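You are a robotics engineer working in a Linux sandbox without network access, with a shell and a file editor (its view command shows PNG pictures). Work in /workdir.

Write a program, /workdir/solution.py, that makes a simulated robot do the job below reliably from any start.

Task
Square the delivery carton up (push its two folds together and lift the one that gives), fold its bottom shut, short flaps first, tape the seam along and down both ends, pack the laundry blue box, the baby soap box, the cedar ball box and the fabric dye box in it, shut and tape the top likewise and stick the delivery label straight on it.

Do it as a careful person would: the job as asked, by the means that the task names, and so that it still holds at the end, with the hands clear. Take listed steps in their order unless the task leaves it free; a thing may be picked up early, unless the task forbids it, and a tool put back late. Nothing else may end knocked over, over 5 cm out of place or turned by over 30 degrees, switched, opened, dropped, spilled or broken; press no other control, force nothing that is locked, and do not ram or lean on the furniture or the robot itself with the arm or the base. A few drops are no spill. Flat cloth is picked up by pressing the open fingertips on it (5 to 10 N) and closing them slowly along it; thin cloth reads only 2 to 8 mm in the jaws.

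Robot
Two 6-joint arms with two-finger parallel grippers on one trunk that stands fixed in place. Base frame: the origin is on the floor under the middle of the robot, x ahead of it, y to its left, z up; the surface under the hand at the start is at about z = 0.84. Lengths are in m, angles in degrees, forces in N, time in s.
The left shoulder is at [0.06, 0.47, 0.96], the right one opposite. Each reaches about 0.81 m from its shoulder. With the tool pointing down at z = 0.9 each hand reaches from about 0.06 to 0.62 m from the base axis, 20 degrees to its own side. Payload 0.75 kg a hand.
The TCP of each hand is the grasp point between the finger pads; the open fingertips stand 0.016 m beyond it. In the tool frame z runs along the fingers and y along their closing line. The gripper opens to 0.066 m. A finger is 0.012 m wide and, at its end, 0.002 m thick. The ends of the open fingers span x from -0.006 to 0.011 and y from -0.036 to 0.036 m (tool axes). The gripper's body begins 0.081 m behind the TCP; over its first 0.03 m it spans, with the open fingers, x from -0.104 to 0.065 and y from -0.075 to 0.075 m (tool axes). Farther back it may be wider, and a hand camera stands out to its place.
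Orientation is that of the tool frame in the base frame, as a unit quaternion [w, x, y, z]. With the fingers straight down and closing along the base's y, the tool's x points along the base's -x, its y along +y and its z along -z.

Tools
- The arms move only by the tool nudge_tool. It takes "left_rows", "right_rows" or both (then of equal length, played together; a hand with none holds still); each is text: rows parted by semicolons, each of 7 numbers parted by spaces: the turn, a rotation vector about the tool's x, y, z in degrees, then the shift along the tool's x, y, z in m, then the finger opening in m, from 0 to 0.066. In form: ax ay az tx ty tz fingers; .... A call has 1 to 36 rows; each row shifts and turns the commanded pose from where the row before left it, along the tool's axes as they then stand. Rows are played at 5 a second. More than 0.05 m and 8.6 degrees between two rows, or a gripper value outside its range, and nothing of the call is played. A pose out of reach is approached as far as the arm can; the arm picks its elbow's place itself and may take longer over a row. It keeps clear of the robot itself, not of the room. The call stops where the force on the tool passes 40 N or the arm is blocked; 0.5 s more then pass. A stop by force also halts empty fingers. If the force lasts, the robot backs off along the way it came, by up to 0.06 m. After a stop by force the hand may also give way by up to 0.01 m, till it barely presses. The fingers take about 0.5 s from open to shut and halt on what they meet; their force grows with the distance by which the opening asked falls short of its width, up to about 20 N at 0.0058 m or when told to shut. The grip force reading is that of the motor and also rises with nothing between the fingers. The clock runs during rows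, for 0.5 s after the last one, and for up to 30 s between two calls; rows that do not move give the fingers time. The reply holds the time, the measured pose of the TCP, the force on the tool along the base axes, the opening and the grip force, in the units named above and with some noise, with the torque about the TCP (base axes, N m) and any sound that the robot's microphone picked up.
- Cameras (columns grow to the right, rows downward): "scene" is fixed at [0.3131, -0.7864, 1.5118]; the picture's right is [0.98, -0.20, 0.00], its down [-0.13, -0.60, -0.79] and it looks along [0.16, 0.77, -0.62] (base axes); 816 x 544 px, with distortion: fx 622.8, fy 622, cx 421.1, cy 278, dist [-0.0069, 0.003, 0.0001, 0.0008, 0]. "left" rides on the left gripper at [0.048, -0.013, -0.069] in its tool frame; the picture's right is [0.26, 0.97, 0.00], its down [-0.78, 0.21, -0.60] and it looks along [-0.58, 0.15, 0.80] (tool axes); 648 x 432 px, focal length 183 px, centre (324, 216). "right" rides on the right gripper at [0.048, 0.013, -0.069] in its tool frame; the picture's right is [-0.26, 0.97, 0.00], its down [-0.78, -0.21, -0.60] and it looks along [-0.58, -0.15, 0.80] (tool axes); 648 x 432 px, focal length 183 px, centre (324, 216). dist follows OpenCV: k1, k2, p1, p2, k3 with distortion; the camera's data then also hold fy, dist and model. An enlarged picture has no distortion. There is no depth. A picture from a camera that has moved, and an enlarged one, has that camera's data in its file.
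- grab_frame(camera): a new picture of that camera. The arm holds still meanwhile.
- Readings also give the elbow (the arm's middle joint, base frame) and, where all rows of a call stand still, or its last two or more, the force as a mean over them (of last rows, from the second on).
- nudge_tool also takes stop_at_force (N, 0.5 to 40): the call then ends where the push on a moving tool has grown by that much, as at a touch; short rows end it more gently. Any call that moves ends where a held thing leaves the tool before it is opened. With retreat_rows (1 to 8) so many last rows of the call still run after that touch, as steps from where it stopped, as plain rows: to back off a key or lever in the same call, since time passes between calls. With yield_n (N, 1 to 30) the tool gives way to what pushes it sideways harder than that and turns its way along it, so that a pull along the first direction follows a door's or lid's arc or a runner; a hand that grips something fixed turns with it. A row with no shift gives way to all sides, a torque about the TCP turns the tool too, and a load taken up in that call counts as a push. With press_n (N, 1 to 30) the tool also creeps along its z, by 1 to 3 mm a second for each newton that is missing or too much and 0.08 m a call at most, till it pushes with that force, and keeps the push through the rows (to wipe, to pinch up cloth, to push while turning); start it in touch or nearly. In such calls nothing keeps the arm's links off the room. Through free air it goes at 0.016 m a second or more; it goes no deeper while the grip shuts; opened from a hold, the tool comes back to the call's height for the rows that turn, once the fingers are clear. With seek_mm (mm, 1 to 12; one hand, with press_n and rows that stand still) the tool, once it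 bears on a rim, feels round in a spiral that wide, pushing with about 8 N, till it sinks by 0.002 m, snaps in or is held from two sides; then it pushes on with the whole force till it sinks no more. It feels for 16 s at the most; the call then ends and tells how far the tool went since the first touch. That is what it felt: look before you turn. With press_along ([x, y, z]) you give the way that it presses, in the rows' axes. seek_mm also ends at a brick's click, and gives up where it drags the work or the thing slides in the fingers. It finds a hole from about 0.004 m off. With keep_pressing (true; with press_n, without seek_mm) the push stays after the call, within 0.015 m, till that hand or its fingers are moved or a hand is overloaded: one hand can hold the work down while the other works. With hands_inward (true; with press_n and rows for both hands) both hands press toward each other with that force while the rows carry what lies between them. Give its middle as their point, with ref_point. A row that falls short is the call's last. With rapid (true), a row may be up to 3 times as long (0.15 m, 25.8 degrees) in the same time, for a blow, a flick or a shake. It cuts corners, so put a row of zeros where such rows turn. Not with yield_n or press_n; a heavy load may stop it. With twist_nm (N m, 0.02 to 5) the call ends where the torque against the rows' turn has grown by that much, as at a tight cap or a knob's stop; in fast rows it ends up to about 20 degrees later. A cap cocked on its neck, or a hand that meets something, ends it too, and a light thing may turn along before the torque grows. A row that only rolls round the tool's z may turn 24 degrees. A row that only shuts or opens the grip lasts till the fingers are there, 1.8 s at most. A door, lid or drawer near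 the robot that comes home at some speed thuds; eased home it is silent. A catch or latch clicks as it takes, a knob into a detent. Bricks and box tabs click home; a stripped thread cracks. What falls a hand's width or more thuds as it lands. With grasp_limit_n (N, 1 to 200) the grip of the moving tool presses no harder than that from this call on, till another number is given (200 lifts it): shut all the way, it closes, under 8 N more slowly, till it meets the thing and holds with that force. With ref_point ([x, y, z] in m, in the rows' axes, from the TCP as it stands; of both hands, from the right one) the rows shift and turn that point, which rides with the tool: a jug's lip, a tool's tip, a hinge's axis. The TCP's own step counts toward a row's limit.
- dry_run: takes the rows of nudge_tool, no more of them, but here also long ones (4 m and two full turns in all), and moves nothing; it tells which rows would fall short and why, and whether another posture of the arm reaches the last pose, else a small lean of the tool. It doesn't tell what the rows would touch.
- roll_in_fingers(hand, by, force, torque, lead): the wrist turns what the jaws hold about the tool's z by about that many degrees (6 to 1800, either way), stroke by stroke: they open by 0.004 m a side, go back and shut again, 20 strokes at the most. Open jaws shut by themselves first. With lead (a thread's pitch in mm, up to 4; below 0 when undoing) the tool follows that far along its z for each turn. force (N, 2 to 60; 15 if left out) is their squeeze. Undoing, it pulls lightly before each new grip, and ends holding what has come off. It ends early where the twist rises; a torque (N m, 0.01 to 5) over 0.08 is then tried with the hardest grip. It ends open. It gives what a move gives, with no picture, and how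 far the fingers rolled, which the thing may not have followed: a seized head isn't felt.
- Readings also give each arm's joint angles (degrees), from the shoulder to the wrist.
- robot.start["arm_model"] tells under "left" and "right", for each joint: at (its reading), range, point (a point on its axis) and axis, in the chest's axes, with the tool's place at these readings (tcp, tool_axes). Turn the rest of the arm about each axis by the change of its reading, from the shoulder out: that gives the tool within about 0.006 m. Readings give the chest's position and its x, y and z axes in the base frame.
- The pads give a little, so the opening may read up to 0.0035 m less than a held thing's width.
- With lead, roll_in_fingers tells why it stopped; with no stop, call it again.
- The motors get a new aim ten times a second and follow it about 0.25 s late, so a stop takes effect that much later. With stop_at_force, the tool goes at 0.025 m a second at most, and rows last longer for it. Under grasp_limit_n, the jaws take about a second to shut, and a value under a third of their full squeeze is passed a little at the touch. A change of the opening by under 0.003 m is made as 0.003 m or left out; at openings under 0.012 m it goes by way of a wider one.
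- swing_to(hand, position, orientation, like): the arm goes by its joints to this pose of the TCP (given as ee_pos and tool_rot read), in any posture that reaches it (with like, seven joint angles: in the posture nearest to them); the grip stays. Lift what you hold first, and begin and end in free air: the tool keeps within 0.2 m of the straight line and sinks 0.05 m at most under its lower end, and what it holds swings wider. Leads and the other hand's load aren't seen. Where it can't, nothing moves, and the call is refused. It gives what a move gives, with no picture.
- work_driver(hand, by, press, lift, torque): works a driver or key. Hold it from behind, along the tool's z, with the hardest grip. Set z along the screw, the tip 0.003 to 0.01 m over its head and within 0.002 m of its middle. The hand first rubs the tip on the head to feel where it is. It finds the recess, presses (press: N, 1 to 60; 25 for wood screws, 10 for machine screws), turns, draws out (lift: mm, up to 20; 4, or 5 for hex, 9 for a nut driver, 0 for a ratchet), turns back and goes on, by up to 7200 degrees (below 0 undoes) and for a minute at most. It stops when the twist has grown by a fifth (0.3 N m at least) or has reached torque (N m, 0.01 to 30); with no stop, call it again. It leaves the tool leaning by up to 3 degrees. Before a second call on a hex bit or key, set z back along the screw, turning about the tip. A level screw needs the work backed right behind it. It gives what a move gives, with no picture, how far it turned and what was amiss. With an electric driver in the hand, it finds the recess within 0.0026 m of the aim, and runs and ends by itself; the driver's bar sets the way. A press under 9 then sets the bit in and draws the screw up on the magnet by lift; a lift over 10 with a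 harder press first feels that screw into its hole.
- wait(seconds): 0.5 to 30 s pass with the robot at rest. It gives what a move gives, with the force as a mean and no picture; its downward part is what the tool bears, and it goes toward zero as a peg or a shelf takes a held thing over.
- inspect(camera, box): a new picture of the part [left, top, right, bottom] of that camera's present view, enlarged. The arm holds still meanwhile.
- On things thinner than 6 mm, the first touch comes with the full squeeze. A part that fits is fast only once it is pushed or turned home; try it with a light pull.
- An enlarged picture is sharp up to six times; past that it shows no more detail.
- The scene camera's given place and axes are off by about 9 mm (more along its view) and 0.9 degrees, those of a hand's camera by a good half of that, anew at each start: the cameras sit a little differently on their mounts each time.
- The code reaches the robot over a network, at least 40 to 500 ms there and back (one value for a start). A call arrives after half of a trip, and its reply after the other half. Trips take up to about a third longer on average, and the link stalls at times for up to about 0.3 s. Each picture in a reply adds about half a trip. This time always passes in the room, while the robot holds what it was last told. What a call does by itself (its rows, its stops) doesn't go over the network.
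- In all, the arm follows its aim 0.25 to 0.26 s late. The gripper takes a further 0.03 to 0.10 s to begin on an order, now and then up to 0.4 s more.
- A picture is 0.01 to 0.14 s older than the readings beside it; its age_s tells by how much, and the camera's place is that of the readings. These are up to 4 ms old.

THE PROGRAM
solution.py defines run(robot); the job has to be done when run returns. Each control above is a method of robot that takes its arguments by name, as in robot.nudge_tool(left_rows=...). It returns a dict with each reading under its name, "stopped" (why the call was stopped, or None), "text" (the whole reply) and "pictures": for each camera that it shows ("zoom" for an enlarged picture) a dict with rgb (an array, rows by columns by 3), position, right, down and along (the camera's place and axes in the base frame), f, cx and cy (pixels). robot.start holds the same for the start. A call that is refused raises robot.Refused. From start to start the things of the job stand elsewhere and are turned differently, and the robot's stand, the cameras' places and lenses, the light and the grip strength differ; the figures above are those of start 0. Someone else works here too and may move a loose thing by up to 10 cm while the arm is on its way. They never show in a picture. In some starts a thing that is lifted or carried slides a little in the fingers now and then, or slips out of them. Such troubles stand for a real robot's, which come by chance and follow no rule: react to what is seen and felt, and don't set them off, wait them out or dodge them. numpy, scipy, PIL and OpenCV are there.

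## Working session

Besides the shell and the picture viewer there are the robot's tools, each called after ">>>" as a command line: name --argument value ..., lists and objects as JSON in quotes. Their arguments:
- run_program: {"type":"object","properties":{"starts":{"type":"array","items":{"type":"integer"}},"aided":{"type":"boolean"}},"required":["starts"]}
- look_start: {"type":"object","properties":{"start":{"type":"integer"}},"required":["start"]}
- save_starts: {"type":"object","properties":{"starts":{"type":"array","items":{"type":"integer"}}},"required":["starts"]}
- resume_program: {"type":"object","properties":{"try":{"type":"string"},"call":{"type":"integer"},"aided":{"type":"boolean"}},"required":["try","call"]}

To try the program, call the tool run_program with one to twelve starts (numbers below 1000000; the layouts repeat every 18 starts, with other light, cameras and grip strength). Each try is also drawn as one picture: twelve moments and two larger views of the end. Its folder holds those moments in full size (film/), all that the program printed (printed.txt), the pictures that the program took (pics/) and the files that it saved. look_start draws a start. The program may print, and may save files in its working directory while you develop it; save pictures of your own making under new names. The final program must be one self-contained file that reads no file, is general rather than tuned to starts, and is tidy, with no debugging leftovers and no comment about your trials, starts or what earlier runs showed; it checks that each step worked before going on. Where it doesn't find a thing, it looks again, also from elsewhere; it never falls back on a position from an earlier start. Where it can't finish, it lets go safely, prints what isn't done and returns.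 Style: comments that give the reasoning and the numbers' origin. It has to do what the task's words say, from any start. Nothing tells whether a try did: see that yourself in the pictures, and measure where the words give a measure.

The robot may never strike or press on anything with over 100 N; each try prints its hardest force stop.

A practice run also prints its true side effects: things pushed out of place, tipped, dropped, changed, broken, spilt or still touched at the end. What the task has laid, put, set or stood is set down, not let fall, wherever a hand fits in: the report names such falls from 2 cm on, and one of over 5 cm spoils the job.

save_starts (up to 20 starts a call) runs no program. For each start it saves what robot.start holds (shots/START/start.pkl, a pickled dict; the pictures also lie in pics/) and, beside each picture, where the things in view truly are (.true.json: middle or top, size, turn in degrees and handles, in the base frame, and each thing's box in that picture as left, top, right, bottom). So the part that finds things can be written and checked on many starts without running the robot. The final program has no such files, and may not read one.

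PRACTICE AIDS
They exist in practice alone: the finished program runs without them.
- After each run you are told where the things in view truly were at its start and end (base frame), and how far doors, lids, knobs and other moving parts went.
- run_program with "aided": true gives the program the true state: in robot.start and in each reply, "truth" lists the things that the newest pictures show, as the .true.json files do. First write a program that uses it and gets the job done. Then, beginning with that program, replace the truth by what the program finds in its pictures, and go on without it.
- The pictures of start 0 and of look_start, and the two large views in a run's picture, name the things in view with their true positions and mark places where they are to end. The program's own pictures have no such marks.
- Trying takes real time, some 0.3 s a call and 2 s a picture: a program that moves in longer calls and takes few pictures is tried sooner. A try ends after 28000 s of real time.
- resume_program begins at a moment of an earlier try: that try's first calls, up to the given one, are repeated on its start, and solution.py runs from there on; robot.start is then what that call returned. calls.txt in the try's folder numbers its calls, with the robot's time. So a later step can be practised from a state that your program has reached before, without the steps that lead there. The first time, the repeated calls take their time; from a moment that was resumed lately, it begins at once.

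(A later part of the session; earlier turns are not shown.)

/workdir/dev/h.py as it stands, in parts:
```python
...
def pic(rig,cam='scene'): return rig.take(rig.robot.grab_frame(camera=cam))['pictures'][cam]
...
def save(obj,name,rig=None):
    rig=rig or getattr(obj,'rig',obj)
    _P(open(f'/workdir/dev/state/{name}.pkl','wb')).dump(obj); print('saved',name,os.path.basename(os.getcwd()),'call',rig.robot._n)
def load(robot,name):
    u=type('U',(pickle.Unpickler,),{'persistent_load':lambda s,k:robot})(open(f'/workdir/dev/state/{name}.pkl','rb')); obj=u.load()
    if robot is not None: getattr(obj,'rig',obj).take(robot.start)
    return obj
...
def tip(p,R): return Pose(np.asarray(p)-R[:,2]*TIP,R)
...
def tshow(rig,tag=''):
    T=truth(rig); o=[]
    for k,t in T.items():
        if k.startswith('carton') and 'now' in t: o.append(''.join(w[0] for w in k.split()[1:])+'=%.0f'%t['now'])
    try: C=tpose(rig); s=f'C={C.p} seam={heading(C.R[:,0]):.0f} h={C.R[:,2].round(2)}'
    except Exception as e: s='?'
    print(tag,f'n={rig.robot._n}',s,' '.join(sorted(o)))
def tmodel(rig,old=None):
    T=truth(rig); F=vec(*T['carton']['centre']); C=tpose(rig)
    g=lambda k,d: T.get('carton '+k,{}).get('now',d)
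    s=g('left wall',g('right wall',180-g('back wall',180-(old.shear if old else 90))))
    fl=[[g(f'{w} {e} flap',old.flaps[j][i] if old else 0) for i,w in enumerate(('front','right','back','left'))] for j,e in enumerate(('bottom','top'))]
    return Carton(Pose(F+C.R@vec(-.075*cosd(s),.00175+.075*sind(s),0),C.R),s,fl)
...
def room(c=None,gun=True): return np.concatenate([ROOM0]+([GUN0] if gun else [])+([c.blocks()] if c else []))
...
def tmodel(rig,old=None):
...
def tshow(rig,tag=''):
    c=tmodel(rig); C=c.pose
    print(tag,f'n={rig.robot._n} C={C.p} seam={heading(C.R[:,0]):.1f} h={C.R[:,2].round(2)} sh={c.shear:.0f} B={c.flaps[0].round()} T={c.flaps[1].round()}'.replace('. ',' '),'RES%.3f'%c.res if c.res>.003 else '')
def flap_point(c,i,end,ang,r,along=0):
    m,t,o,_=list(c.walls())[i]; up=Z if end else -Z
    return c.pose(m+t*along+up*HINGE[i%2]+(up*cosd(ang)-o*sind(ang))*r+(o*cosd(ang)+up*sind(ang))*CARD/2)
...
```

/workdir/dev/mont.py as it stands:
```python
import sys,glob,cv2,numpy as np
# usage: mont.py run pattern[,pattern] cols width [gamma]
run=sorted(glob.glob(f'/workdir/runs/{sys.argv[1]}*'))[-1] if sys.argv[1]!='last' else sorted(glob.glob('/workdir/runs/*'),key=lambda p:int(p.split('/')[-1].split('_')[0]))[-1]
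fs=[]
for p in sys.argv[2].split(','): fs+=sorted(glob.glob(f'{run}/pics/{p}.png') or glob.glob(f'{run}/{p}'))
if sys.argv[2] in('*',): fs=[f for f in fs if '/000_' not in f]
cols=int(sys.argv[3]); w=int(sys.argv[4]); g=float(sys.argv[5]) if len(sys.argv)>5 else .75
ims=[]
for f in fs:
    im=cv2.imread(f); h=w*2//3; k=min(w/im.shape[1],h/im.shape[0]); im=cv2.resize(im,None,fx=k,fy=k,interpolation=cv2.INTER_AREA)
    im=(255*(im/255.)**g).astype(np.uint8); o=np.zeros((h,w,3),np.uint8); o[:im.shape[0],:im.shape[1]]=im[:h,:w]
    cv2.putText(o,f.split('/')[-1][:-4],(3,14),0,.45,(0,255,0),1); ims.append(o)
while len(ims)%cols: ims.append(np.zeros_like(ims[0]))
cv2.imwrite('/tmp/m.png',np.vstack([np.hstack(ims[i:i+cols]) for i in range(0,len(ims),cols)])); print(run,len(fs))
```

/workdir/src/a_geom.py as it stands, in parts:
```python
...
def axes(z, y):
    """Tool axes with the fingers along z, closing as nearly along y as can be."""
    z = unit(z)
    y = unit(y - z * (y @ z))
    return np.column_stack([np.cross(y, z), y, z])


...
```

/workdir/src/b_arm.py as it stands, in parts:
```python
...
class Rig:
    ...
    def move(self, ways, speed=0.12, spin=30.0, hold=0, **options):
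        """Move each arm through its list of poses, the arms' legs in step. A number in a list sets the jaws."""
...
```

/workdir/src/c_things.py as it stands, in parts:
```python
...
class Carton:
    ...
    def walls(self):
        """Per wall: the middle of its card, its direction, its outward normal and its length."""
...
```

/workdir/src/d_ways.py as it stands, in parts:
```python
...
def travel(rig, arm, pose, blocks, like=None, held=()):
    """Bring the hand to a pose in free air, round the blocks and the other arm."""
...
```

```bash
cd /workdir; cat src/c_things.py src/d_ways.py dev/h.py; cat solution.py
```

```text
from b_arm import *
# ---------------------------------------------------------------- the things

TABLE = 0.84
CARD = 0.0035
LONG, WIDE, FLAP = 0.22, 0.15, 0.076  # the carton inside, and the length of its flaps
HINGE = (0.0505, 0.0467)  # the long and the short flaps' creases, from the middle of the walls
END, SIDE, LID = LONG / 2 + CARD, WIDE / 2 + CARD, HINGE[0] + CARD / 2  # half the shut carton's outside
BOTTOM, TOP = 0, 1


class Carton:
    """Four walls and eight flaps. Its axes: x along the seam, z from bottom to top, from the middle of the walls.

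    Walls count round from the one that starts on the table. `shear` is 2 degrees flat and 90 square;
    a flap is at 0 in line with its wall and at 90 shut."""

    def __init__(self, pose, shear=2.0, flaps=None):
        self.pose, self.shear = pose, shear
        self.flaps = np.zeros((2, 4)) if flaps is None else np.array(flaps, float)

    def walls(self):
        """Per wall: the middle of its card, its direction, its outward normal and its length."""
        side = vec(-cosd(self.shear), sind(self.shear), 0) * WIDE
        corners = [LONG / 2 * X - side / 2, -LONG / 2 * X - side / 2, -LONG / 2 * X + side / 2, LONG / 2 * X + side / 2]
        for a, b in zip(corners, corners[1:] + corners[:1]):
            along = unit(b - a)
            out = vec(-along[1], along[0], 0)
            yield (a + b) / 2 + out * CARD / 2, along, out, norm(b - a)

    def blocks(self):
        """Per wall three blocks: the wall, its bottom flap and its top flap."""
        parts = []
        for i, (middle, along, out, length) in enumerate(self.walls()):
            parts.append(block(middle, (length, CARD, 2 * HINGE[i % 2]), np.column_stack([along, out, Z])))
            for end, up in ((BOTTOM, -Z), (TOP, Z)):
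                c, s = cosd(self.flaps[end, i]), sind(self.flaps[end, i])
                parts.append(block(middle + up * HINGE[i % 2] + (up * c - out * s) * FLAP / 2,
                                   (length - 2 * CARD, CARD, FLAP),
                                   np.column_stack([along, out * c + up * s, up * c - out * s])))
        return self.pose(np.array(parts))
from c_things import *
# ---------------------------------------------------------------- ways through the room


def gap_to(arm, q, blocks, held=()):
    """How near the arm, and the points it holds (tool axes), come to any of the blocks."""
    joints, tool = arm.frames(q)
    elbow, wrist = joints[2][0], joints[4][0]
    near = blocks[distances(np.array([tool.p, wrist, (elbow + wrist) / 2]), blocks).min(1) < (0.35 if len(held) else 0.2)]
    if not len(near):
        return 0.06
    hand = arm.points(tool) if not len(held) else np.concatenate([arm.points(tool), tool(held)])
    # The forearm and the wrist count as a chain of balls.
    chain = np.concatenate([np.linspace(elbow, wrist, 9), np.linspace(wrist, tool.ahead(-0.13).p, 3)])
    radius = np.r_[[0.05], [0.035] * 5, [0.05] * 4, 0.04, 0.035]
    return min(distances(hand, near).min(), (distances(chain, near) - radius).min(), 0.06)


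def find_way(arm, start, end, blocks, held=(), clear=0.025):
    """Joint postures from start to end, such that the straight joint moves between them are free."""
    ends = [(q, arm.forward(q), min(clear, gap_to(arm, q, blocks, held) - 0.003)) for q in (start, end)]
    reach = vec(0.6, 0.6, 0.45, 0.2, 0.22, 0.11) * math.pi / 180  # how far a degree of each joint moves the hand

    def free(a, b):
        count = 2 + int(np.abs(a - b) @ reach / 0.02)
        for k in sorted(range(1, count), key=lambda k: -(k & -k)):
            q = a + (b - a) * k / count
            need = min([clear] + [gap + 0.15 * (np.abs(q - at) @ reach) for at, _, gap in ends])
            if gap_to(arm, q, blocks, held) < need:
                return False
        # swing_to refuses a way that strays 0.2 m from the straight line or sinks 0.05 m under its ends.
        p, r = arm.forward(a).p, arm.forward(b).p
        between = [(k, arm.forward(a + (b - a) * k).p) for k in (0.25, 0.5, 0.75)]
        return all(norm(m - p - (r - p) * k) < 0.17 and m[2] > min(p[2], r[2]) - 0.035 for k, m in between)

    if free(start, end):
        return [end]
    # Postures drawn back and up from each end, then ever more scattered ones, are tried as stations.
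    random = np.random.default_rng(0)
    trees = [[(start, [])], [(end, [])]]
    for attempt in range(400):
        side = attempt % 2
        root, path = trees[side][random.integers(len(trees[side])) if attempt > 12 else 0]
        pose = arm.forward(root)
        if attempt < 12:
            back, up = ((0.06, 0.06), (0, 0.1), (0.1, 0), (0.1, 0.15), (0, 0.22), (0.2, 0.2))[attempt // 2]
            q = arm.posture(pose.ahead(-back) + up * Z, root)
        else:
            q = arm.posture(pose + random.normal(0, 0.07, 3) + 0.05 * Z, root)
            if q is not None and attempt % 4 > 1:
                q = q + (trees[1 - side][0][0] - q) * vec(1, 0, 0, 1, 1, 1) * random.random(6)
        if q is None or len(path) > 2 or gap_to(arm, q, blocks, held) < clear or not free(root, q):
            continue
        trees[side].append((q, path + [q]))
        for other, rest in sorted(trees[1 - side], key=lambda node: len(node[1]))[:8]:
            if free(q, other):
                first, second = (path + [q], rest) if side == 0 else (rest, path + [q])
                return first + second[::-1] + [end]
    return None


def travel(rig, arm, pose, blocks, like=None, held=()):
    """Bring the hand to a pose in free air, round the blocks and the other arm."""
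    other = rig.arms[arm is rig.left]
    blocks = np.concatenate([blocks, other.solid(other.q)])
    postures = arm.postures(pose, 2.0)
    if like is not None:
        postures = sorted(postures, key=lambda q: np.abs(q - like).sum())[:1]
    for end in sorted(postures, key=lambda q: np.abs(q - arm.q).sum()):
        way = find_way(arm, arm.q, end, blocks, held)
        if way:
            for q in way:
                rig.swing(arm, arm.forward(q), q)
            return
    raise Trouble(f'the {arm.name} hand has no free way to {pose.p.round(3)}')
import sys,pickle,os,json,glob,time
sys.path.insert(0,'/workdir/src')
for _m in sorted(glob.glob('/workdir/src/[a-z]_*.py')): exec('from %s import *'%os.path.basename(_m)[:-3])
np.set_printoptions(precision=3,suppress=True,linewidth=170)
def truth(rig): return {t['name'].replace('delivery ',''):t for t in rig.reply.get('truth') or []}
def show(rig,tag,*arms):
    for a in arms or rig.arms:
        print(f'{tag} n={rig.robot._n} {a.name[0]} p={a.pose.p} err={((a.pose.p-a.goal.p)*1000).round(1)} F={a.force.round(0)} op={a.opening}'.replace('  ',' '))
def tcarton(rig,tag=''):
    T=truth(rig); o=[]
    for k,t in T.items():
        if k.startswith('carton') and 'now' in t: o.append(''.join(w[0] for w in k.split()[1:])+'=%.0f'%t['now'])
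    c=T.get('carton'); i=T.get('carton inside')
    print(tag,'carton',c and (c['centre'],c['yaw'],c['tilt']),'in',i and (i['top'],i['yaw']),' '.join(sorted(o)))
def tthing(rig,name,tag=''):
    t=truth(rig).get(name); print(tag,name,t and [t.get(k) for k in('centre','yaw','tilt','handles','size')])
def pic(rig,cam='scene'): return rig.take(rig.robot.grab_frame(camera=cam))['pictures'][cam]
def zoomat(rig,P,half=80,cam='scene',ref=None):
    ref=ref or rig.scene_pic; d=np.asarray(P)-ref['position']; z=d@ref['along']
    u,v=ref['cx']+ref['f']*(d@ref['right'])/z,ref['cy']+ref['f']*(d@ref['down'])/z; H,W=ref['rgb'].shape[:2]
    u=np.clip(u,half*1.5,W-half*1.5); v=np.clip(v,half,H-half)
    return rig.take(rig.robot.inspect(camera=cam,box=[int(u-half*1.5),int(v-half),int(u+half*1.5),int(v+half)]))['pictures']['zoom']
class _P(pickle.Pickler):
    def persistent_id(s,o): return 'robot' if type(o).__name__=='Robot' else None
def save(obj,name,rig=None):
    rig=rig or getattr(obj,'rig',obj)
    _P(open(f'/workdir/dev/state/{name}.pkl','wb')).dump(obj); print('saved',name,os.path.basename(os.getcwd()),'call',rig.robot._n)
def load(robot,name):
    u=type('U',(pickle.Unpickler,),{'persistent_load':lambda s,k:robot})(open(f'/workdir/dev/state/{name}.pkl','rb')); obj=u.load()
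    if robot is not None: getattr(obj,'rig',obj).take(robot.start)
    return obj
def loadpic(path):
    d=json.load(open(path.replace('.png','.json'))); d={k:(np.array(v) if isinstance(v,list) else v) for k,v in d.items()}
    d['rgb']=cv2.imread(path)[:,:,::-1].copy(); return d
def rig0(robot):
    rig=Rig(robot); rig.scene_pic=robot.start['pictures']['scene']
    rig.left.error=vec(1.61,-.87,.7,-5.06,.1,.64); rig.right.error=vec(.57,-.93,1.17,-.99,-1.71,-1.75); rig.take(robot.start)
    for a in rig.arms: rig.adopt(a)
    return rig
def tip(p,R): return Pose(np.asarray(p)-R[:,2]*TIP,R)
def tgun(rig,tag=''):
    t=truth(rig).get('red tape gun')
    if not t: print(tag,'gun unseen'); return
    a=rig.right; P=a.pose.inv(); print(tag,'gun',t['centre'],t['yaw'],t['tilt'],'in tool: c',(P(t['centre'])*1000).round(),'h',(P(t['handles'][0])*1000).round(),'op',a.opening)
ROLLER=vec(.141,-.0495,0)
def gun_in_tool(rig):
    t=truth(rig)['red tape gun']; P=rig.right.pose.inv(); c=P(t['centre']); h=P(t['handles'][0])
    u=unit(c-h-.0165*Y); w=unit(np.cross(u,Y)); return Pose(c,np.column_stack([u,np.cross(w,u),w]))
def gun_at(p,saz,lam):
    s=rot_z(saz)@X; u=-cosd(lam)*Z-sind(lam)*s; v=-cosd(lam)*s+sind(lam)*Z; R=np.column_stack([u,v,np.cross(u,v)])
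    return Pose(np.asarray(p)-R@ROLLER,R)
def tpose(rig):
    """carton frame from truth: x toward left wall, y toward back wall, z toward top; origin = middle of the walls when square"""
    T=truth(rig); F=vec(*T['carton']['centre']); I=vec(*T['carton inside']['top'])
    h=-unit(next(vec(*t['axis']) for k,t in T.items() if k.endswith('wall') and 'axis' in t))
    w=unit((I-F)-h*(h@(I-F))); return Pose(F+w*.0768,np.column_stack([np.cross(w,h),w,h]))
def tshow(rig,tag=''):
    T=truth(rig); o=[]
    for k,t in T.items():
        if k.startswith('carton') and 'now' in t: o.append(''.join(w[0] for w in k.split()[1:])+'=%.0f'%t['now'])
    try: C=tpose(rig); s=f'C={C.p} seam={heading(C.R[:,0]):.0f} h={C.R[:,2].round(2)}'
    except Exception as e: s='?'
    print(tag,f'n={rig.robot._n}',s,' '.join(sorted(o)))
def tmodel(rig,old=None):
    T=truth(rig); F=vec(*T['carton']['centre']); C=tpose(rig)
    g=lambda k,d: T.get('carton '+k,{}).get('now',d)
    s=g('left wall',g('right wall',180-g('back wall',180-(old.shear if old else 90))))
    fl=[[g(f'{w} {e} flap',old.flaps[j][i] if old else 0) for i,w in enumerate(('front','right','back','left'))] for j,e in enumerate(('bottom','top'))]
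    return Carton(Pose(F+C.R@vec(-.075*cosd(s),.00175+.075*sind(s),0),C.R),s,fl)
ROOM0=np.array([span((.29,1.1),(-.9,.9),(.7,.84)),span((-.3,.2),(-.7,.7),(.7,.833)),span((.316,.656),(.029,.249),(.84,.851)),span((.33,.467),(.043,.23),(.84,.889)),
   span((.51,.652),(.082,.202),(.84,.926)),block((.75,-.2,.96),(.02,.5,.34),rot_y(35)),span((.31,.65),(-.575,-.415),(.84,.851))])
GUN0=np.array([span((.31,.62),(-.54,-.40),(.85,.91))])
def room(c=None,gun=True): return np.concatenate([ROOM0]+([GUN0] if gun else [])+([c.blocks()] if c else []))
WN=('front','right','back','left')
def tmodel(rig,old=None):
    T=truth(rig); old=old or getattr(rig,'tc',None)
    g=lambda k,d: T.get('carton '+k,{}).get('now',d)
    s=g('left wall',g('right wall',180-g('back wall',180-(old.shear if old else 90))))
    fl=[[g(f'{w} {e} flap',old.flaps[j][i] if old else 0) for i,w in enumerate(WN)] for j,e in enumerate(('bottom','top'))]
    c=Carton(Pose(),s,fl); M=c.blocks().mean(1); A=[];B=[];U=[];V=[]; W=list(c.walls())
    for i,w in enumerate(WN):
        for j,n in enumerate((f'carton {w} wall' if i else 'carton',f'carton {w} bottom flap',f'carton {w} top flap')):
            if n in T:
                A.append(M[3*i+j]); B.append(T[n]['centre'])
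                if 'axis' in T[n]: U.append(-Z if j==0 else W[i][1]*(-1 if j==1 else 1)); V.append(T[n]['axis'])
    if len(A)<2: return old
    A,B=np.array(A),np.array(B); H=(B-B.mean(0)).T@(A-A.mean(0))+np.array(V).T@np.array(U)*.002
    u,_,vt=np.linalg.svd(H); Rr=u@np.diag([1,1,np.linalg.det(u@vt)])@vt
    c.pose=Pose(B.mean(0)-Rr@A.mean(0),Rr); c.res=np.abs(c.pose(A)-B).max(); rig.tc=c; return c
def tpose(rig): return tmodel(rig).pose
def tshow(rig,tag=''):
    c=tmodel(rig); C=c.pose
    print(tag,f'n={rig.robot._n} C={C.p} seam={heading(C.R[:,0]):.1f} h={C.R[:,2].round(2)} sh={c.shear:.0f} B={c.flaps[0].round()} T={c.flaps[1].round()}'.replace('. ',' '),'RES%.3f'%c.res if c.res>.003 else '')
def flap_point(c,i,end,ang,r,along=0):
    m,t,o,_=list(c.walls())[i]; up=Z if end else -Z
    return c.pose(m+t*along+up*HINGE[i%2]+(up*cosd(ang)-o*sind(ang))*r+(o*cosd(ang)+up*sind(ang))*CARD/2)
def best_aim(arm,stages,azs,dips,rolls,opening=0,top=4,smax=.585):
    """stages: list of (tip point, blocks for body, blocks for fingers)"""
    out=[]; F=finger_points(opening); F=F[F[:,2]<0]
    for az,dip,roll in itertools.product(azs,dips,rolls):
        Rr=aim(az,dip,roll); P=[tip(p,Rr) for p,_,_ in stages]
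        if max(arm.stretch(p) for p in P)>smax: continue
        qs=arm.postures(P[0],8)
        qs=[q for q in qs if all((lambda r: r is not None and np.abs(r-q).max()<45 and abs(r[4])>12)(arm.posture(p,q)) for p in P)]
        if not qs: continue
        gap=min(min(distances(p(arm.body),b).min(),distances(p(F),f).min()+.004) for p,(_,b,f) in zip(P,stages))
        out.append((round(float(gap),4),int(az),int(dip),int(roll),qs[0].round()))
    out.sort(key=lambda t:-t[0]); return out[:top]
import sys; sys.path.insert(0,'/workdir/dev')
from h import *
def run(robot):
    g=load(robot,'shorts'); L,R=g.arms
    c=tmodel(g); real=bool(robot.start)
    g.move({R:R.goal.ahead(-.05)+.02*Z})
    H=flap_point(c,2,0,0,0); out=c.pose.R@list(c.walls())[2][2]; H=H-out*CARD/2
    P=tip(H-.009*Z,axes(-Z,-out))
    print(R.postures(P))
    travel(g,R,P+.10*Z,room(c)); g.move({R:[.03,P]}); g.move({R:0.},hold=1); hold=R.pose.inv()*(tpose(g)); C0=c.pose
    C1=Pose((.42,-.09,.9665),np.diag([1.,-1,-1]))
    g.move({R:[(C0+.008*Z)*hold.inv()]+[(C0.toward(C1,k)+.008*Z)*hold.inv() for k in np.linspace(0,1,8)]+[C1*hold.inv()]})
    g.move({R:[.03,R.goal+.09*Z]}); pic(g); tshow(g,'turned')
    c=tmodel(g) if real else Carton(C1,90,c.flaps)
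    H=flap_point(c,1,0,0,0); out=c.pose.R@list(c.walls())[1][2]
    P=tip(H-out*.004-.022*Z,axes(-Z,out))
    travel(g,R,P+.09*Z,room(c)); g.move({R:.066})
    g.move({R:P},speed=.06); tshow(g,'down')
    g.move({R:.012},hold=1); tshow(g,f'op {R.opening}')
    g.move({R:[.066,P+.11*Z]},speed=.08); pic(g); tshow(g,'back'); c=tmodel(g) if real else c
    save(g,'shorts2')
    I={L:0,R:2}
    def at(a,ang):
        RR=aim(-90*a.side,np.interp(ang,[0,90],[20,45]))
        return tip(flap_point(c,I[a],0,ang,np.interp(ang,[0,30,90],[.06,.06,.045])),RR)-Z*np.interp(ang,[30,90],[0,.016 if a is L else .008])
    for a in (R,L): travel(g,a,at(a,-20)+.03*Z,room(c))
    g.move({a:(at(a,-20),.066) for a in g.arms}); a0=-20
    for a1 in (10,30,60,90):
        g.move({a:[at(a,x) for x in np.linspace(a0,a1,2+abs(a1-a0)//6)] for a in g.arms},speed=.08); a0=a1
        tshow(g,f'at {a1}'); print('    ',L.force,R.force,[((a.pose.p-a.goal.p)*1000).round() for a in g.arms])
    pic(g); save(g,'longs')
```

View /workdir/start0/pics/000_scene.png

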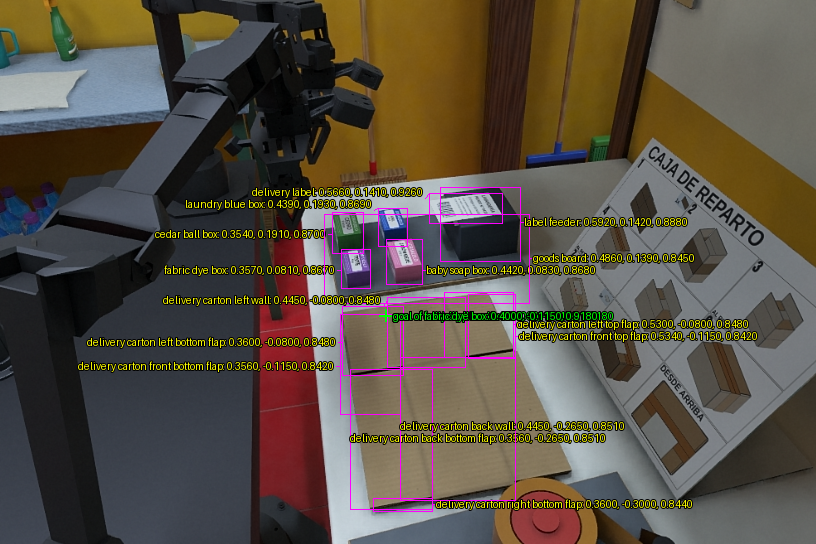

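```bash
cd /workdir; cat start0/pics/000_scene.true.json 2>/dev/null | head -c 200; ls shots/0 shots/0/pics; python3 - <<'E'
import json,glob
for f in glob.glob('/workdir/shots/0/pics/*.true.json'):
    print(f)
    d=json.load(open(f))
    for t in (d if isinstance(d,list) else d.get('things',[])):
        print('  ',{k:v for k,v in t.items() if k!='box'})
    break
E
cat runs/018_start0/solution.py; cat runs/021_start0/solution.py
```

```text
shots/0:
pics
start.pkl

shots/0/pics:
000_left.json
000_left.png
000_left.true.json
000_right.json
000_right.png
000_right.true.json
000_scene.json
000_scene.png
000_scene.true.json
/workdir/shots/0/pics/000_scene.true.json
   {'name': 'laundry blue box', 'centre': [0.439, 0.193, 0.869], 'size': [0.07, 0.042, 0.036], 'yaw': -89.0, 'tilt': 0, 'foot_top_z': [0.851, 0.887]}
   {'name': 'delivery carton inside', 'top': [0.4, -0.115, 0.918], 'size': [0.208, 0.138], 'yaw': -90.0}
   {'name': 'baby soap box', 'centre': [0.442, 0.083, 0.868], 'size': [0.08, 0.046, 0.034], 'yaw': -89.0, 'tilt': 0, 'foot_top_z': [0.851, 0.885]}
   {'name': 'cedar ball box', 'centre': [0.354, 0.191, 0.87], 'size': [0.074, 0.044, 0.038], 'yaw': -89.0, 'tilt': 0, 'foot_top_z': [0.851, 0.889]}
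   {'name': 'fabric dye box', 'centre': [0.357, 0.081, 0.867], 'size': [0.066, 0.04, 0.032], 'yaw': -89.0, 'tilt': 0, 'foot_top_z': [0.851, 0.883]}
   {'name': 'delivery label', 'centre': [0.566, 0.141, 0.926], 'size': [0.076, 0.114, 0.0], 'yaw': -89.0, 'tilt': 0, 'foot_top_z': [0.925, 0.927]}
   {'name': 'delivery carton left bottom flap', 'centre': [0.36, -0.08, 0.848], 'handles': [[0.33, -0.104, 0.849]], 'moves': 'turns', 'axis': [0.0, -1.0, 0.03], 'pivot': [0.398, -0.08, 0.848], 'now': 0.0, 'shut_open': [90.0, 0.0]}
   {'name': 'goods board', 'centre': [0.486, 0.139, 0.845], 'size': [0.22, 0.34, 0.011], 'yaw': -89.0, 'tilt': 0, 'foot_top_z': [0.84, 0.851]}
   {'name': 'delivery carton front bottom flap', 'centre': [0.356, -0.115, 0.842], 'handles': [[0.326, -0.079, 0.842]], 'moves': 'turns', 'axis': [0.0, 1.0, 0.0], 'pivot': [0.394, -0.115, 0.842], 'now': 0.0, 'shut_open': [90.0, 0.0]}
   {'name': 'delivery carton left wall', 'centre': [0.445, -0.08, 0.848], 'moves': 'turns', 'axis': [-1.0, 0.0, 0.0], 'pivot': [0.445, -0.155, 0.849], 'now': 2.0, 'shut_open': [90.0, 0.0]}
   {'name': 'delivery carton back bottom flap', 'centre': [0.356, -0.265, 0.851], 'handles': [[0.326, -0.301, 0.851]], 'moves': 'turns', 'axis': [0.0, -1.0, 0.0], 'pivot': [0.394, -0.265, 0.851], 'now': 0.0, 'shut_open': [90.0, 0.0]}
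   {'name': 'label feeder', 'centre': [0.592, 0.142, 0.888], 'size': [0.12, 0.118, 0.075], 'yaw': -89.0, 'tilt': 0, 'foot_top_z': [0.851, 0.926]}
   {'name': 'delivery carton right bottom flap', 'centre': [0.36, -0.3, 0.844], 'handles': [[0.33, -0.276, 0.844]], 'moves': 'turns', 'axis': [0.0, 1.0, -0.03], 'pivot': [0.398, -0.3, 0.844], 'now': -0.0, 'shut_open': [90.0, 0.0]}
   {'name': 'delivery carton back wall', 'centre': [0.445, -0.265, 0.851], 'moves': 'turns', 'axis': [-1.0, 0.0, 0.0], 'pivot': [0.445, -0.375, 0.849], 'now': 178.0, 'shut_open': [90.0, 0.0]}
   {'name': 'delivery carton left top flap', 'centre': [0.53, -0.08, 0.848], 'handles': [[0.56, -0.08, 0.848]], 'moves': 'turns', 'axis': [0.0, 1.0, -0.03], 'pivot': [0.492, -0.08, 0.848], 'now': 0.0, 'shut_open': [90.0, 0.0]}
   {'name': 'delivery carton front top flap', 'centre': [0.534, -0.115, 0.842], 'handles': [[0.564, -0.115, 0.842]], 'moves': 'turns', 'axis': [0.0, -1.0, 0.0], 'pivot': [0.496, -0.115, 0.842], 'now': 0.0, 'shut_open': [90.0, 0.0]}
import sys; sys.path.insert(0,'/workdir/dev')
from h import *
def run(robot):
    g=load(robot,'gun_deep'); L,R=g.arms
    g.move({R:Pose((.33,-.42,1.14),aim(20,90))},speed=.15); tgun(g,'up')
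    # tool +x points to the handle's tail; nose down means +x up: roll 180
    for roll in (45,90,135,180):
        g.move({R:Pose((.40,-.30,1.18),aim(45,np.interp(roll,[0,90,180],[90,40,0]),roll))},speed=.15); tgun(g,str(roll)); print(R.q)
    pic(g); save(g,'gun_hang')
    for lam in (30,55,90,55,0,-55,0):
        g.move({R:Pose((.40,-.30,1.18),aim(45,0,180-lam))}); g.take(robot.wait(seconds=3)); tgun(g,str(lam))
        if lam==55: pic(g)
import sys; sys.path.insert(0,'/workdir/dev')
from h import *
def run(robot):
    g=load(robot,'tape_flat'); L,R=g.arms
    G=gun_in_tool(g); T=lambda p,lam:gun_at(p,180,lam)*G.inv()
    s=-X; RL=aim(-70,45,0); a=vec(.345,-.025,.8495)
    g.move({L:[L.goal+.03*Z,tip(a+.02*Z,RL),tip(a-.012*Z,RL)]},speed=.05)
    def look(tag): show(g,tag,R); tgun(g); tcarton(g); print([l for l in g.reply['text'].split('\n') if not l.startswith(('left','right','chest','t:'))])
    lam,d,p =20,.012,vec(.46,-.087,.8625)
    g.move({R:[R.goal+.03*Z,T(p+.03*Z,lam)]}); save(g,'tape_flat3'); g.move({R:T(p-d*Z,lam)},speed=.03,hold=5); look(f'{lam} down'); zoomat(g,p,50)
    for k in (.03,.07):
        g.move({R:T(p-d*Z+k*s,lam)},speed=.03); look('rolled'); zoomat(g,p+.03*s,50)
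    g.move({R:T(p+.03*Z+.07*s,lam)},speed=.05); zoomat(g,p+.03*s,50); look('up'); pic(g,'left'); pic(g)
```

```bash
cd /workdir; sed -n 105,135p runs/041_start0/calls.txt | cut -c1-150; cat runs/041_start0/printed.txt; cat > solution.py <<'E'
import sys; sys.path.insert(0,'/workdir/dev')
from h import *
def run(robot):
    g=load(robot,'shorts2'); L,R=g.arms
    c=tmodel(g); real=bool(robot.start)
    H=flap_point(c,1,0,0,0); out=c.pose.R@list(c.walls())[1][2]
    P=tip(H-out*.004-.022*Z,axes(-Z,out))
    g.move({R:[P+.09*Z,P]},speed=.06); tshow(g,'down')
    g.move({R:.0},hold=2); tshow(g,f'op {R.opening}')
    g.move({R:[.066,P+.11*Z]},speed=.08); pic(g); tshow(g,'back'); c=tmodel(g) if real else c
    save(g,'shorts3')
    I={L:0,R:2}
    def at(a,ang):
        RR=aim(-90*a.side,np.interp(ang,[0,90],[20,45]))
        return tip(flap_point(c,I[a],0,ang,np.interp(ang,[0,30,90],[.06,.06,.045])),RR)-Z*np.interp(ang,[30,90],[0,.012 if a is L else .006])
    for a in (R,L): travel(g,a,at(a,-20)+.03*Z,room(c))
    g.move({a:(at(a,-20),.066) for a in g.arms}); a0=-20
    for a1 in (10,30,60,90):
        g.move({a:[at(a,x) for x in np.linspace(a0,a1,2+abs(a1-a0)//6)] for a in g.arms},speed=.08); a0=a1
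        tshow(g,f'at {a1}'); print('    ',L.force,R.force,[((a.pose.p-a.goal.p)*1000).round() for a in g.arms])
    pic(g); save(g,'longs')
E
```

```text
105 190.7 s nudge_tool
106 192.3 s nudge_tool
107 197.7 s nudge_tool
108 199.9 s nudge_tool
109 200.0 s grab_frame
110 201.2 s swing_to
111 202.6 s swing_to
112 204.3 s swing_to
113 205.7 s nudge_tool
114 207.8 s nudge_tool
115 209.8 s nudge_tool
116 212.8 s nudge_tool
117 212.9 s grab_frame
118 215.2 s swing_to
119 216.3 s swing_to
120 218.8 s swing_to
121 219.8 s swing_to
122 221.0 s nudge_tool
123 223.0 s nudge_tool
124 225.0 s nudge_tool
125 227.2 s nudge_tool
126 229.2 s nudge_tool
127 229.3 s grab_frame
[array([ 50.959,  14.58 ,  77.613,   0.   ,  87.807, 135.958])]
turned n=10 C=[ 0.424 -0.092  0.966] seam=-0.0 h=[-0 -0 -1.] sh=87 B=[  0  68  -1 102.] T=[ 1 -0  0  1.] 
down n=15 C=[ 0.424 -0.092  0.966] seam=0.0 h=[-0 -0 -1.] sh=88 B=[  0 118  -1 102.] T=[ 1 -0  0  1.] 
op 0.0138 n=16 C=[ 0.42  -0.091  0.966] seam=0.5 h=[-0  0 -1.] sh=87 B=[  0 150  -1 102.] T=[ 1 -0  0  1.] 
back n=18 C=[ 0.417 -0.091  0.966] seam=0.7 h=[ 0  0 -1.] sh=88 B=[  0  80  -1 102.] T=[ 1 -0  0  1.] 
saved shorts2 041_start0 call 18
at 10 n=24 C=[ 0.415 -0.09   0.966] seam=-0.1 h=[-0  0 -1.] sh=88 B=[  8  80   7 102.] T=[ 1 -0  0  1.] 
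     [-9.6 13.4 -1.7] [-10.6  -7.6  -3.5] [array([2., 2., 2.]), array([ 1., -4., -3.])]
at 30 n=25 C=[ 0.417 -0.089  0.966] seam=-0.3 h=[ 0  0 -1.] sh=90 B=[ 20  81  18 102.] T=[ 1 -0  0  1.] 
     [-9.5 20.5  1.6] [-10.7 -18.3   1.4] [array([11.,  9., 10.]), array([  8., -13.,   2.])]
at 60 n=26 C=[ 0.415 -0.072  0.965] seam=-0.3 h=[-0   -0.01 -1  ] sh=88 B=[ 49  85   8 102.] T=[13 -0 -5  1.] 
     [-7.2 30.8  8.7] [ -9.  -32.8   1.3] [array([22., 21., 25.]), array([ 17., -26.,  -1.])]
at 90 n=27 C=[ 0.404 -0.044  0.966] seam=0.6 h=[-0 -0 -1.] sh=87 B=[ 90  90   6 102.] T=[ 7 -0 -2  1.] 
     [-4.6  9.8  7.4] [-12.9  -9.7   2. ] [array([ 2., -0., 17.]), array([ 3., -2.,  7.])]
saved longs 041_start0 call 28
```

>>> resume_program --try "041_start0" --call 117 --aided true

```text
start 0: the program ran to its end; ended at 237 s after 14 calls; force stops 0; side effects: pc carton back bottom is still touched; pc carton front bottom is still touched; picture: runs/042_start0/film.png
truly, at the start (base frame, m): laundry blue box middle [0.439, 0.193, 0.869], turned -89.0 degrees; delivery carton inside top [0.4, -0.115, 0.918], turned -90.0 degrees; baby soap box middle [0.442, 0.083, 0.868], turned -89.0 degrees; cedar ball box middle [0.354, 0.191, 0.87], turned -89.0 degrees; fabric dye box middle [0.357, 0.081, 0.867], turned -89.0 degrees; delivery label middle [0.566, 0.141, 0.926], turned -89.0 degrees; delivery carton left bottom flap middle [0.36, -0.08, 0.848], turned to 0.0 degrees (shut 90.0, open 0.0); goods board middle [0.486, 0.139, 0.845], turned -89.0 degrees; delivery carton front bottom flap middle [0.356, -0.115, 0.842], turned to 0.0 degrees (shut 90.0, open 0.0); delivery carton left wall middle [0.445, -0.08, 0.848], turned to 2.0 degrees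 (shut 90.0, open 0.0); delivery carton back bottom flap middle [0.356, -0.265, 0.851], turned to 0.0 degrees (shut 90.0, open 0.0); label feeder middle [0.592, 0.142, 0.888], turned -89.0 degrees; delivery carton right bottom flap middle [0.36, -0.3, 0.844], turned to -0.0 degrees (shut 90.0, open 0.0); delivery carton back wall middle [0.445, -0.265, 0.851], turned to 178.0 degrees (shut 90.0, open 0.0); delivery carton left top flap middle [0.53, -0.08, 0.848], turned to 0.0 degrees (shut 90.0, open 0.0); delivery carton front top flap middle [0.534, -0.115, 0.842], turned to 0.0 degrees (shut 90.0, open 0.0)
truly, at the end (base frame, m): laundry blue box middle [0.439, 0.193, 0.869], turned -89.0 degrees; delivery carton inside top [0.416, -0.089, 1.011], turned -180.0 degrees; baby soap box middle [0.442, 0.084, 0.868], turned -88.0 degrees; cedar ball box middle [0.354, 0.191, 0.87], turned -89.0 degrees; fabric dye box middle [0.357, 0.081, 0.867], turned -89.0 degrees; delivery label middle [0.566, 0.141, 0.926], turned -89.0 degrees; delivery carton front bottom flap middle [0.416, -0.05, 1.017], turned to 90.6 degrees (shut 90.0, open 0.0); delivery carton back bottom flap middle [0.41, -0.127, 1.017], turned to 90.6 degrees (shut 90.0, open 0.0); delivery carton back wall middle [0.41, -0.166, 0.966], turned to 92.6 degrees (shut 90.0, open 0.0); delivery carton left bottom flap middle [0.488, -0.087, 1.005], turned to 102.1 degrees (shut 90.0, open 0.0); delivery carton right bottom flap middle [0.339, -0.091, 1.006], turned to 101.2 degrees (shut 90.0, open 0.0); delivery carton left wall middle [0.525, -0.089, 0.966], turned to 87.4 degrees (shut 90.0, open 0.0); delivery carton right wall middle [0.301, -0.089, 0.966], turned to 87.4 degrees (shut 90.0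, open 0.0); delivery carton back top flap middle [0.41, -0.165, 0.878], turned to 0.5 degrees (shut 90.0, open 0.0); delivery carton left top flap middle [0.524, -0.089, 0.881], turned to 1.1 degrees (shut 90.0, open 0.0); delivery carton right top flap middle [0.301, -0.089, 0.881], turned to -0.0 degrees (shut 90.0, open 0.0)
truly, parts that move: delivery carton left bottom flap turns from 90 (shut) to 0 (open) degrees: 0 at the start, 0 to 102.4 on the way, 102.1 at the end; delivery carton front bottom flap turns from 90 (shut) to 0 (open) degrees: 0 at the start, 0 to 90.6 on the way, 90.6 at the end; delivery carton left wall turns from 90 (shut) to 0 (open) degrees: 2 at the start, 2 to 87.5 on the way, 87.4 at the end; delivery carton back bottom flap turns from 90 (shut) to 0 (open) degrees: 0 at the start, -0.9 to 90.6 on the way, 90.6 at the end; delivery carton right bottom flap turns from 90 (shut) to 0 (open) degrees: -0 at the start, -0 to 172 on the way, 101.2 at the end; delivery carton back wall turns from 90 (shut) to 0 (open) degrees: 178 at the start, 92.5 to 178 on the way, 92.6 at the end; delivery carton left top flap turns from 90 (shut) to 0 (open) degrees: 0 at the start, 0 to 1.1 on the way, 1.1 at the end; delivery carton front top flap turns from 90 (shut) to 0 (open) degrees: 0 at the start, -0.3 to 0.7 on the way, 0.5 at the end
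down n=2 C=[ 0.417 -0.091  0.966] seam=0.6 h=[ 0  0 -1.] sh=87 B=[  0 122  -1 102.] T=[ 1 -0  0  1.] 
op 0.0055 n=3 C=[ 0.418 -0.089  0.966] seam=1.4 h=[ 0  0 -1.] sh=87 B=[  0 172  -1 102.] T=[ 1 -0  0  1.] 
back n=5 C=[ 0.414 -0.09   0.966] seam=1.6 h=[-0 -0 -1.] sh=87 B=[  0 101  -1 102.] T=[ 1 -0  0  1.] 
saved shorts3 042_start0 call 5
at 10 n=11 C=[ 0.413 -0.089  0.966] seam=0.3 h=[-0  0 -1.] sh=87 B=[  8 101   8 102.] T=[ 1 -0  0  1.] 
     [-10.8  14.7  -1.5] [-10.7  -8.8  -2.4] [array([3., 2., 1.]), array([ 2., -3., -1.])]
at 30 n=12 C=[ 0.413 -0.089  0.966] seam=0.3 h=[-0 -0 -1.] sh=87 B=[ 24 101  25 102.] T=[ 1 -0  0  1.] 
     [-10.   15.8  -1.8] [-10.7 -10.7  -0.3] [array([6., 5., 5.]), array([ 3., -6.,  2.])]
at 60 n=13 C=[ 0.413 -0.089  0.966] seam=0.3 h=[-0  0 -1.] sh=87 B=[ 54 101  58 102.] T=[ 1 -0  0  1.] 
     [-9.  11.1  3.4] [-5.8 -5.9  6.3] [array([ 4.,  2., 18.]), array([ 3., -1., 12.])]
at 90 n=14 C=[ 0.413 -0.089  0.966] seam=0.2 h=[-0  0 -1.] sh=87 B=[ 91 101  91 102.] T=[ 0 -0  0  1.] 
     [-5.8  8.3  8.2] [-7.7 -4.7  6. ] [array([-2., -3., 20.]), array([ 3.,  4., 14.])]
saved longs 042_start0 call 15
```

```bash
cd /workdir; ls runs/042_start0/pics; python3 dev/mont.py last '*' 2 816 1; tail -3 runs/042_start0/calls.txt
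```

```text
157_scene.json
157_scene.png
161_scene.json
161_scene.png
172_scene.json
172_scene.png
/workdir/runs/042_start0 3
129 234.4 s nudge_tool
130 236.4 s nudge_tool
131 236.5 s grab_frame
```

View /tmp/m.png

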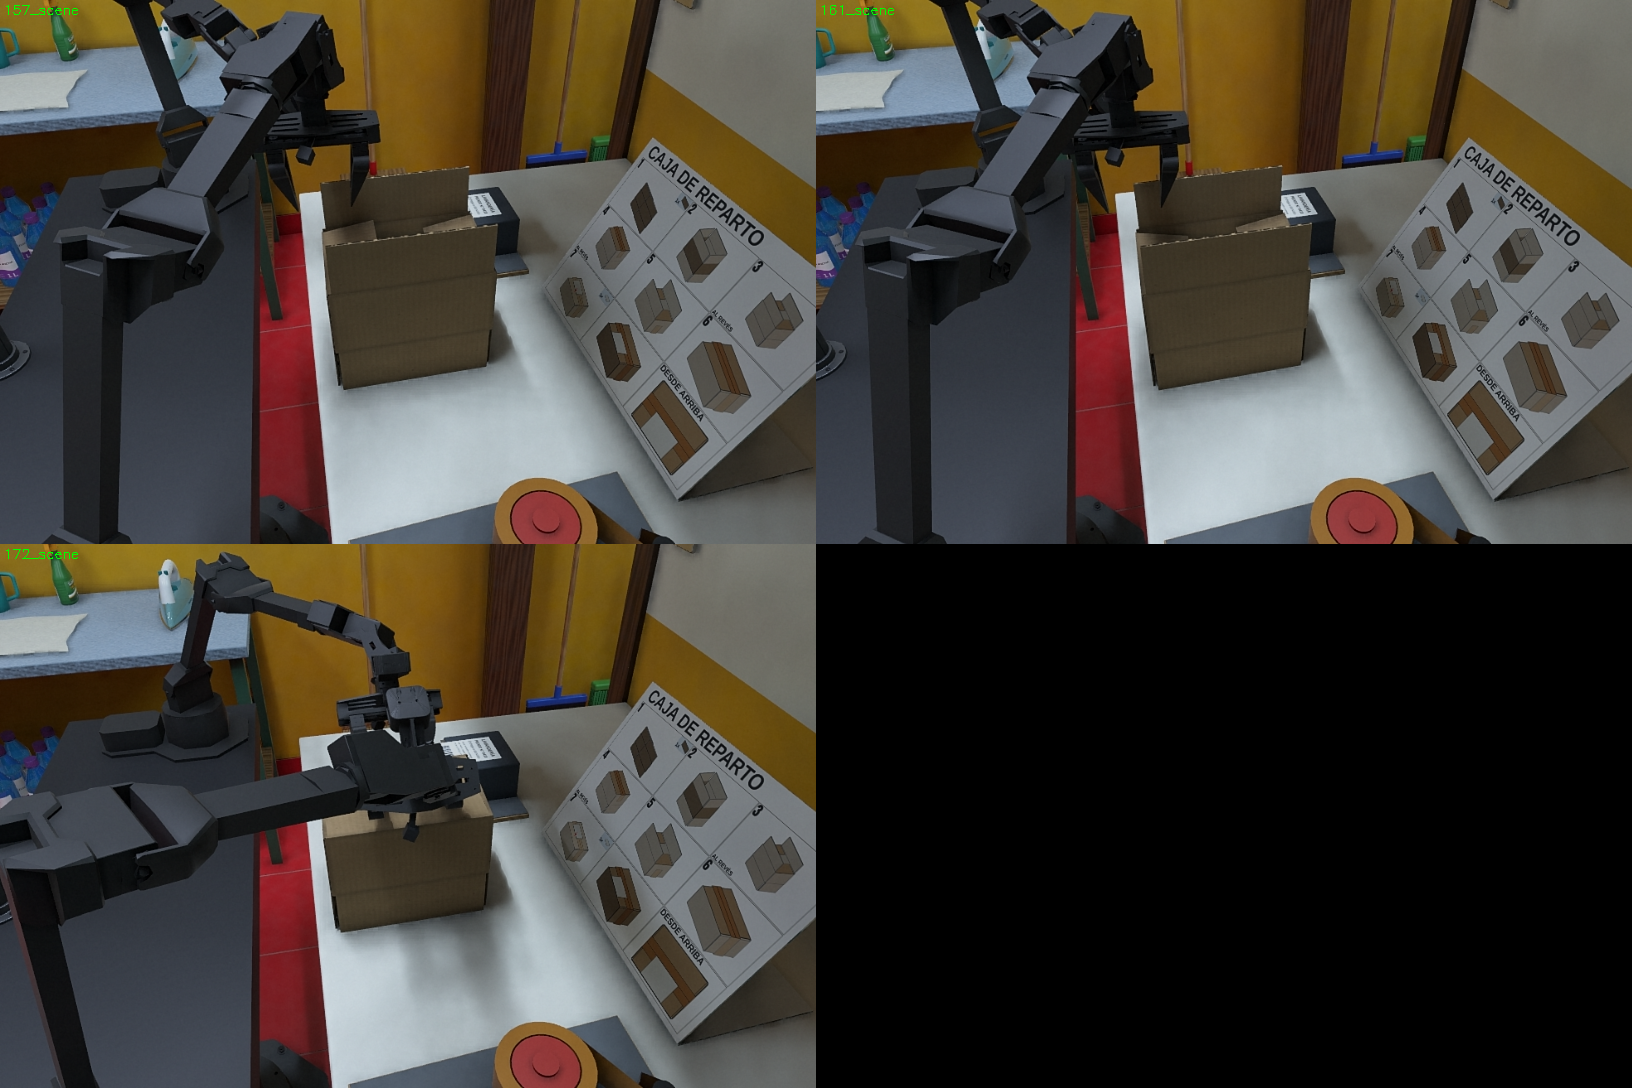

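```bash
cd /workdir; cat runs/016_start0/solution.py runs/017_start0/solution.py; cat runs/017_start0/printed.txt | cut -c1-200; cat runs/018_start0/printed.txt | cut -c1-200; cat dev/dry.py
```

```text
import sys; sys.path.insert(0,'/workdir/dev')
from h import *
def run(robot):
    g=rig0(robot); L,R=g.arms
    G=Pose((.463,-.471,.88),rot_z(4))
    p=G((-.052,-.0165,-.004)); RR=aim(4,90)
    g.swing(R,Pose(p+.08*Z,RR)); g.settle(R); pic(g,'right'); print(truth(g)['red tape gun'])
    g.move({R:Pose(p,RR)},speed=.06); g.settle(R); show(g,'at',R); save(g,'gun_open')
    g.move({R:0.0},hold=4); show(g,'shut',R); print(g.reply['text'][:900]); pic(g,'right'); tthing(g,'red tape gun')
    g.move({R:Pose(p+.03*Z,RR)},speed=.04); show(g,'up',R); tthing(g,'red tape gun')
    g.move({R:Pose(p+.12*Z,RR)},speed=.06); show(g,'up',R); tthing(g,'red tape gun'); pic(g); pic(g,'right')
    g.take(robot.wait(seconds=5)); tthing(g,'red tape gun')
import sys; sys.path.insert(0,'/workdir/dev')
from h import *
def run(robot):
    g=load(robot,'gun_open'); L,R=g.arms
    RR=aim(4,90); p=R.goal.p
    g.move({R:0.0},hold=2)
    p=p+vec(-.14,0,0)
    g.move({R:Pose(p,RR)},speed=.06); tgun(g,'slid')
    g.move({R:0.05},hold=1)
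    p=p+rot_z(4)@vec(-.02,0,0)
    g.move({R:[Pose(p,RR),Pose(p-.038*Z,RR)]},speed=.05); g.settle(R); show(g,'deep',R); tgun(g); pic(g,'right')
    g.move({R:0.0},hold=3); tgun(g,'shut'); pic(g,'right'); pic(g)
    R.load=(.35,vec(-.09,0,-.04))
    g.move({R:Pose(p+.12*Z,RR)},speed=.06); show(g,'up',R); tgun(g); pic(g); pic(g,'right')
    g.take(robot.wait(seconds=10)); tgun(g); save(g,'gun_deep')
slid gun [0.323, -0.47, 0.88] 4.0 0 in tool: c [-51.  17.  -5.] h [43. -1. -6.] op 0.0218
deep n=7 r p=[ 0.253 -0.493 0.838] err=[ 0.3 -0.1 0. ] F=[-2. -1. -7.] op=0.0498
 gun [0.323, -0.47, 0.88] 4.0 0 in tool: c [-72.  17. -42.] h [ 22.  -0. -42.] op 0.0498
shut gun [0.323, -0.47, 0.88] 4.0 0 in tool: c [-72.  18. -42.] h [ 22.  -1. -42.] op 0.0139
up n=12 r p=[ 0.253 -0.492 0.993] err=[ 0.8 0.3 -2.5] F=[ 2. -1. -13.] op=0.0137
 gun [0.326, -0.468, 1.023] 4.0 12 in tool: c [-74.  19. -30.] h [ 18.   1. -48.] op 0.0137
 gun [0.326, -0.468, 1.027] 4.0 12 in tool: c [-73.  19. -31.] h [ 18.   1. -49.] op 0.0137
saved gun_deep 017_start0 call 15
up gun [0.393, -0.378, 1.167] 20.0 12 in tool: c [-75.  19. -29.] h [ 17.   1. -48.] op 0.0137
45 gun [0.463, -0.289, 1.224] 2.0 12 in tool: c [-73.  20. -22.] h [ 17.   2. -44.] op 0.0146
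[21.77 -7.63 79.47  9.61 85.59 23.25]
90 gun [0.45, -0.354, 1.205] -35.0 45 in tool: c [-72.  21. -22.] h [ 18.   3. -45.] op 0.0146
[ 14.57 -21.43 102.77  27.81  56.89  53.65]
135 gun [0.423, -0.369, 1.149] -48.0 75 in tool: c [-71.  21. -22.] h [ 20.   3. -44.] op 0.0144
[ 10.07 -27.83 119.17  58.41  39.29  70.75]
180 gun [0.399, -0.329, 1.106] 45.0 102 in tool: c [-70.  19. -21.] h [ 21.   2. -44.] op 0.0144
[  8.27 -28.03 132.37 107.41  38.59  67.95]
saved gun_hang 018_start0 call 7
30 gun [0.421, -0.351, 1.124] -20.0 98 in tool: c [-70.  20. -21.] h [ 20.   2. -44.] op 0.0144
55 gun [0.434, -0.364, 1.149] -30.0 93 in tool: c [-72.  20. -21.] h [ 19.   2. -44.] op 0.0144
90 gun [0.436, -0.366, 1.194] -32.0 85 in tool: c [-72.  20. -21.] h [ 19.   3. -43.] op 0.0144
55 gun [0.433, -0.365, 1.15] -30.0 93 in tool: c [-71.  20. -22.] h [ 20.   2. -43.] op 0.0146
0 gun [0.396, -0.329, 1.105] 49.0 102 in tool: c [-71.  19. -22.] h [ 20.   2. -44.] op 0.0146
-55 gun [0.35, -0.283, 1.119] 119.0 101 in tool: c [-71.  19. -22.] h [ 19.  -1. -43.] op 0.0146
0 gun [0.396, -0.329, 1.106] 43.0 103 in tool: c [-71.  20. -22.] h [ 20.   1. -44.] op 0.0146
"""kinematic dry run of solution.py from a saved state: catches reach errors; prints nothing of the program unless -v"""
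import sys,io,contextlib,traceback; sys.path.insert(0,'/workdir/dev')
import h; from h import *
class Robot:
    _n=0; start={}
    class Refused(Exception): pass
    def __getattr__(s,k):
        if k.startswith('__'): raise AttributeError(k)
        def f(**kw):
            s._n+=1; return {'stopped':None,'text':'','pictures':{c:h._scene for c in('scene','left','right','zoom')},'dry':1}
        return f
h._scene=loadpic('/workdir/start0/pics/000_scene.png')
_take=Rig.take; last={}
def take(s,r):
    if 'left_ee_pos' in r: return _take(s,r)
    r=dict(r,truth=s.reply.get('truth')); s.reply=r
    for a in s.arms: a.q=a.q_goal; a.pose=a.goal; a.read=a.q-a.error; a.opening=a.grip
    last['g']=s; return r
Rig.take=take
_swing=Rig.swing
def swing(s,*a,**k): _swing(s,*a,**k); take(s,s.reply)
Rig.swing=swing
h.save=lambda *a,**k:None
ns={}; buf=io.StringIO()
try:
    with contextlib.redirect_stdout(sys.stdout if '-v' in sys.argv else buf):
        exec(compile(open('/workdir/solution.py').read(),'solution.py','exec'),ns); ns['run'](Robot())
    print('dry ok')
except Exception as e:
    tb=[f for f in traceback.extract_tb(e.__traceback__)]
    print('DRY FAIL',repr(e),[(f.filename.split('/')[-1],f.lineno) for f in tb[1:]])
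    if last: print([a.q.round() for a in last['g'].arms])
```

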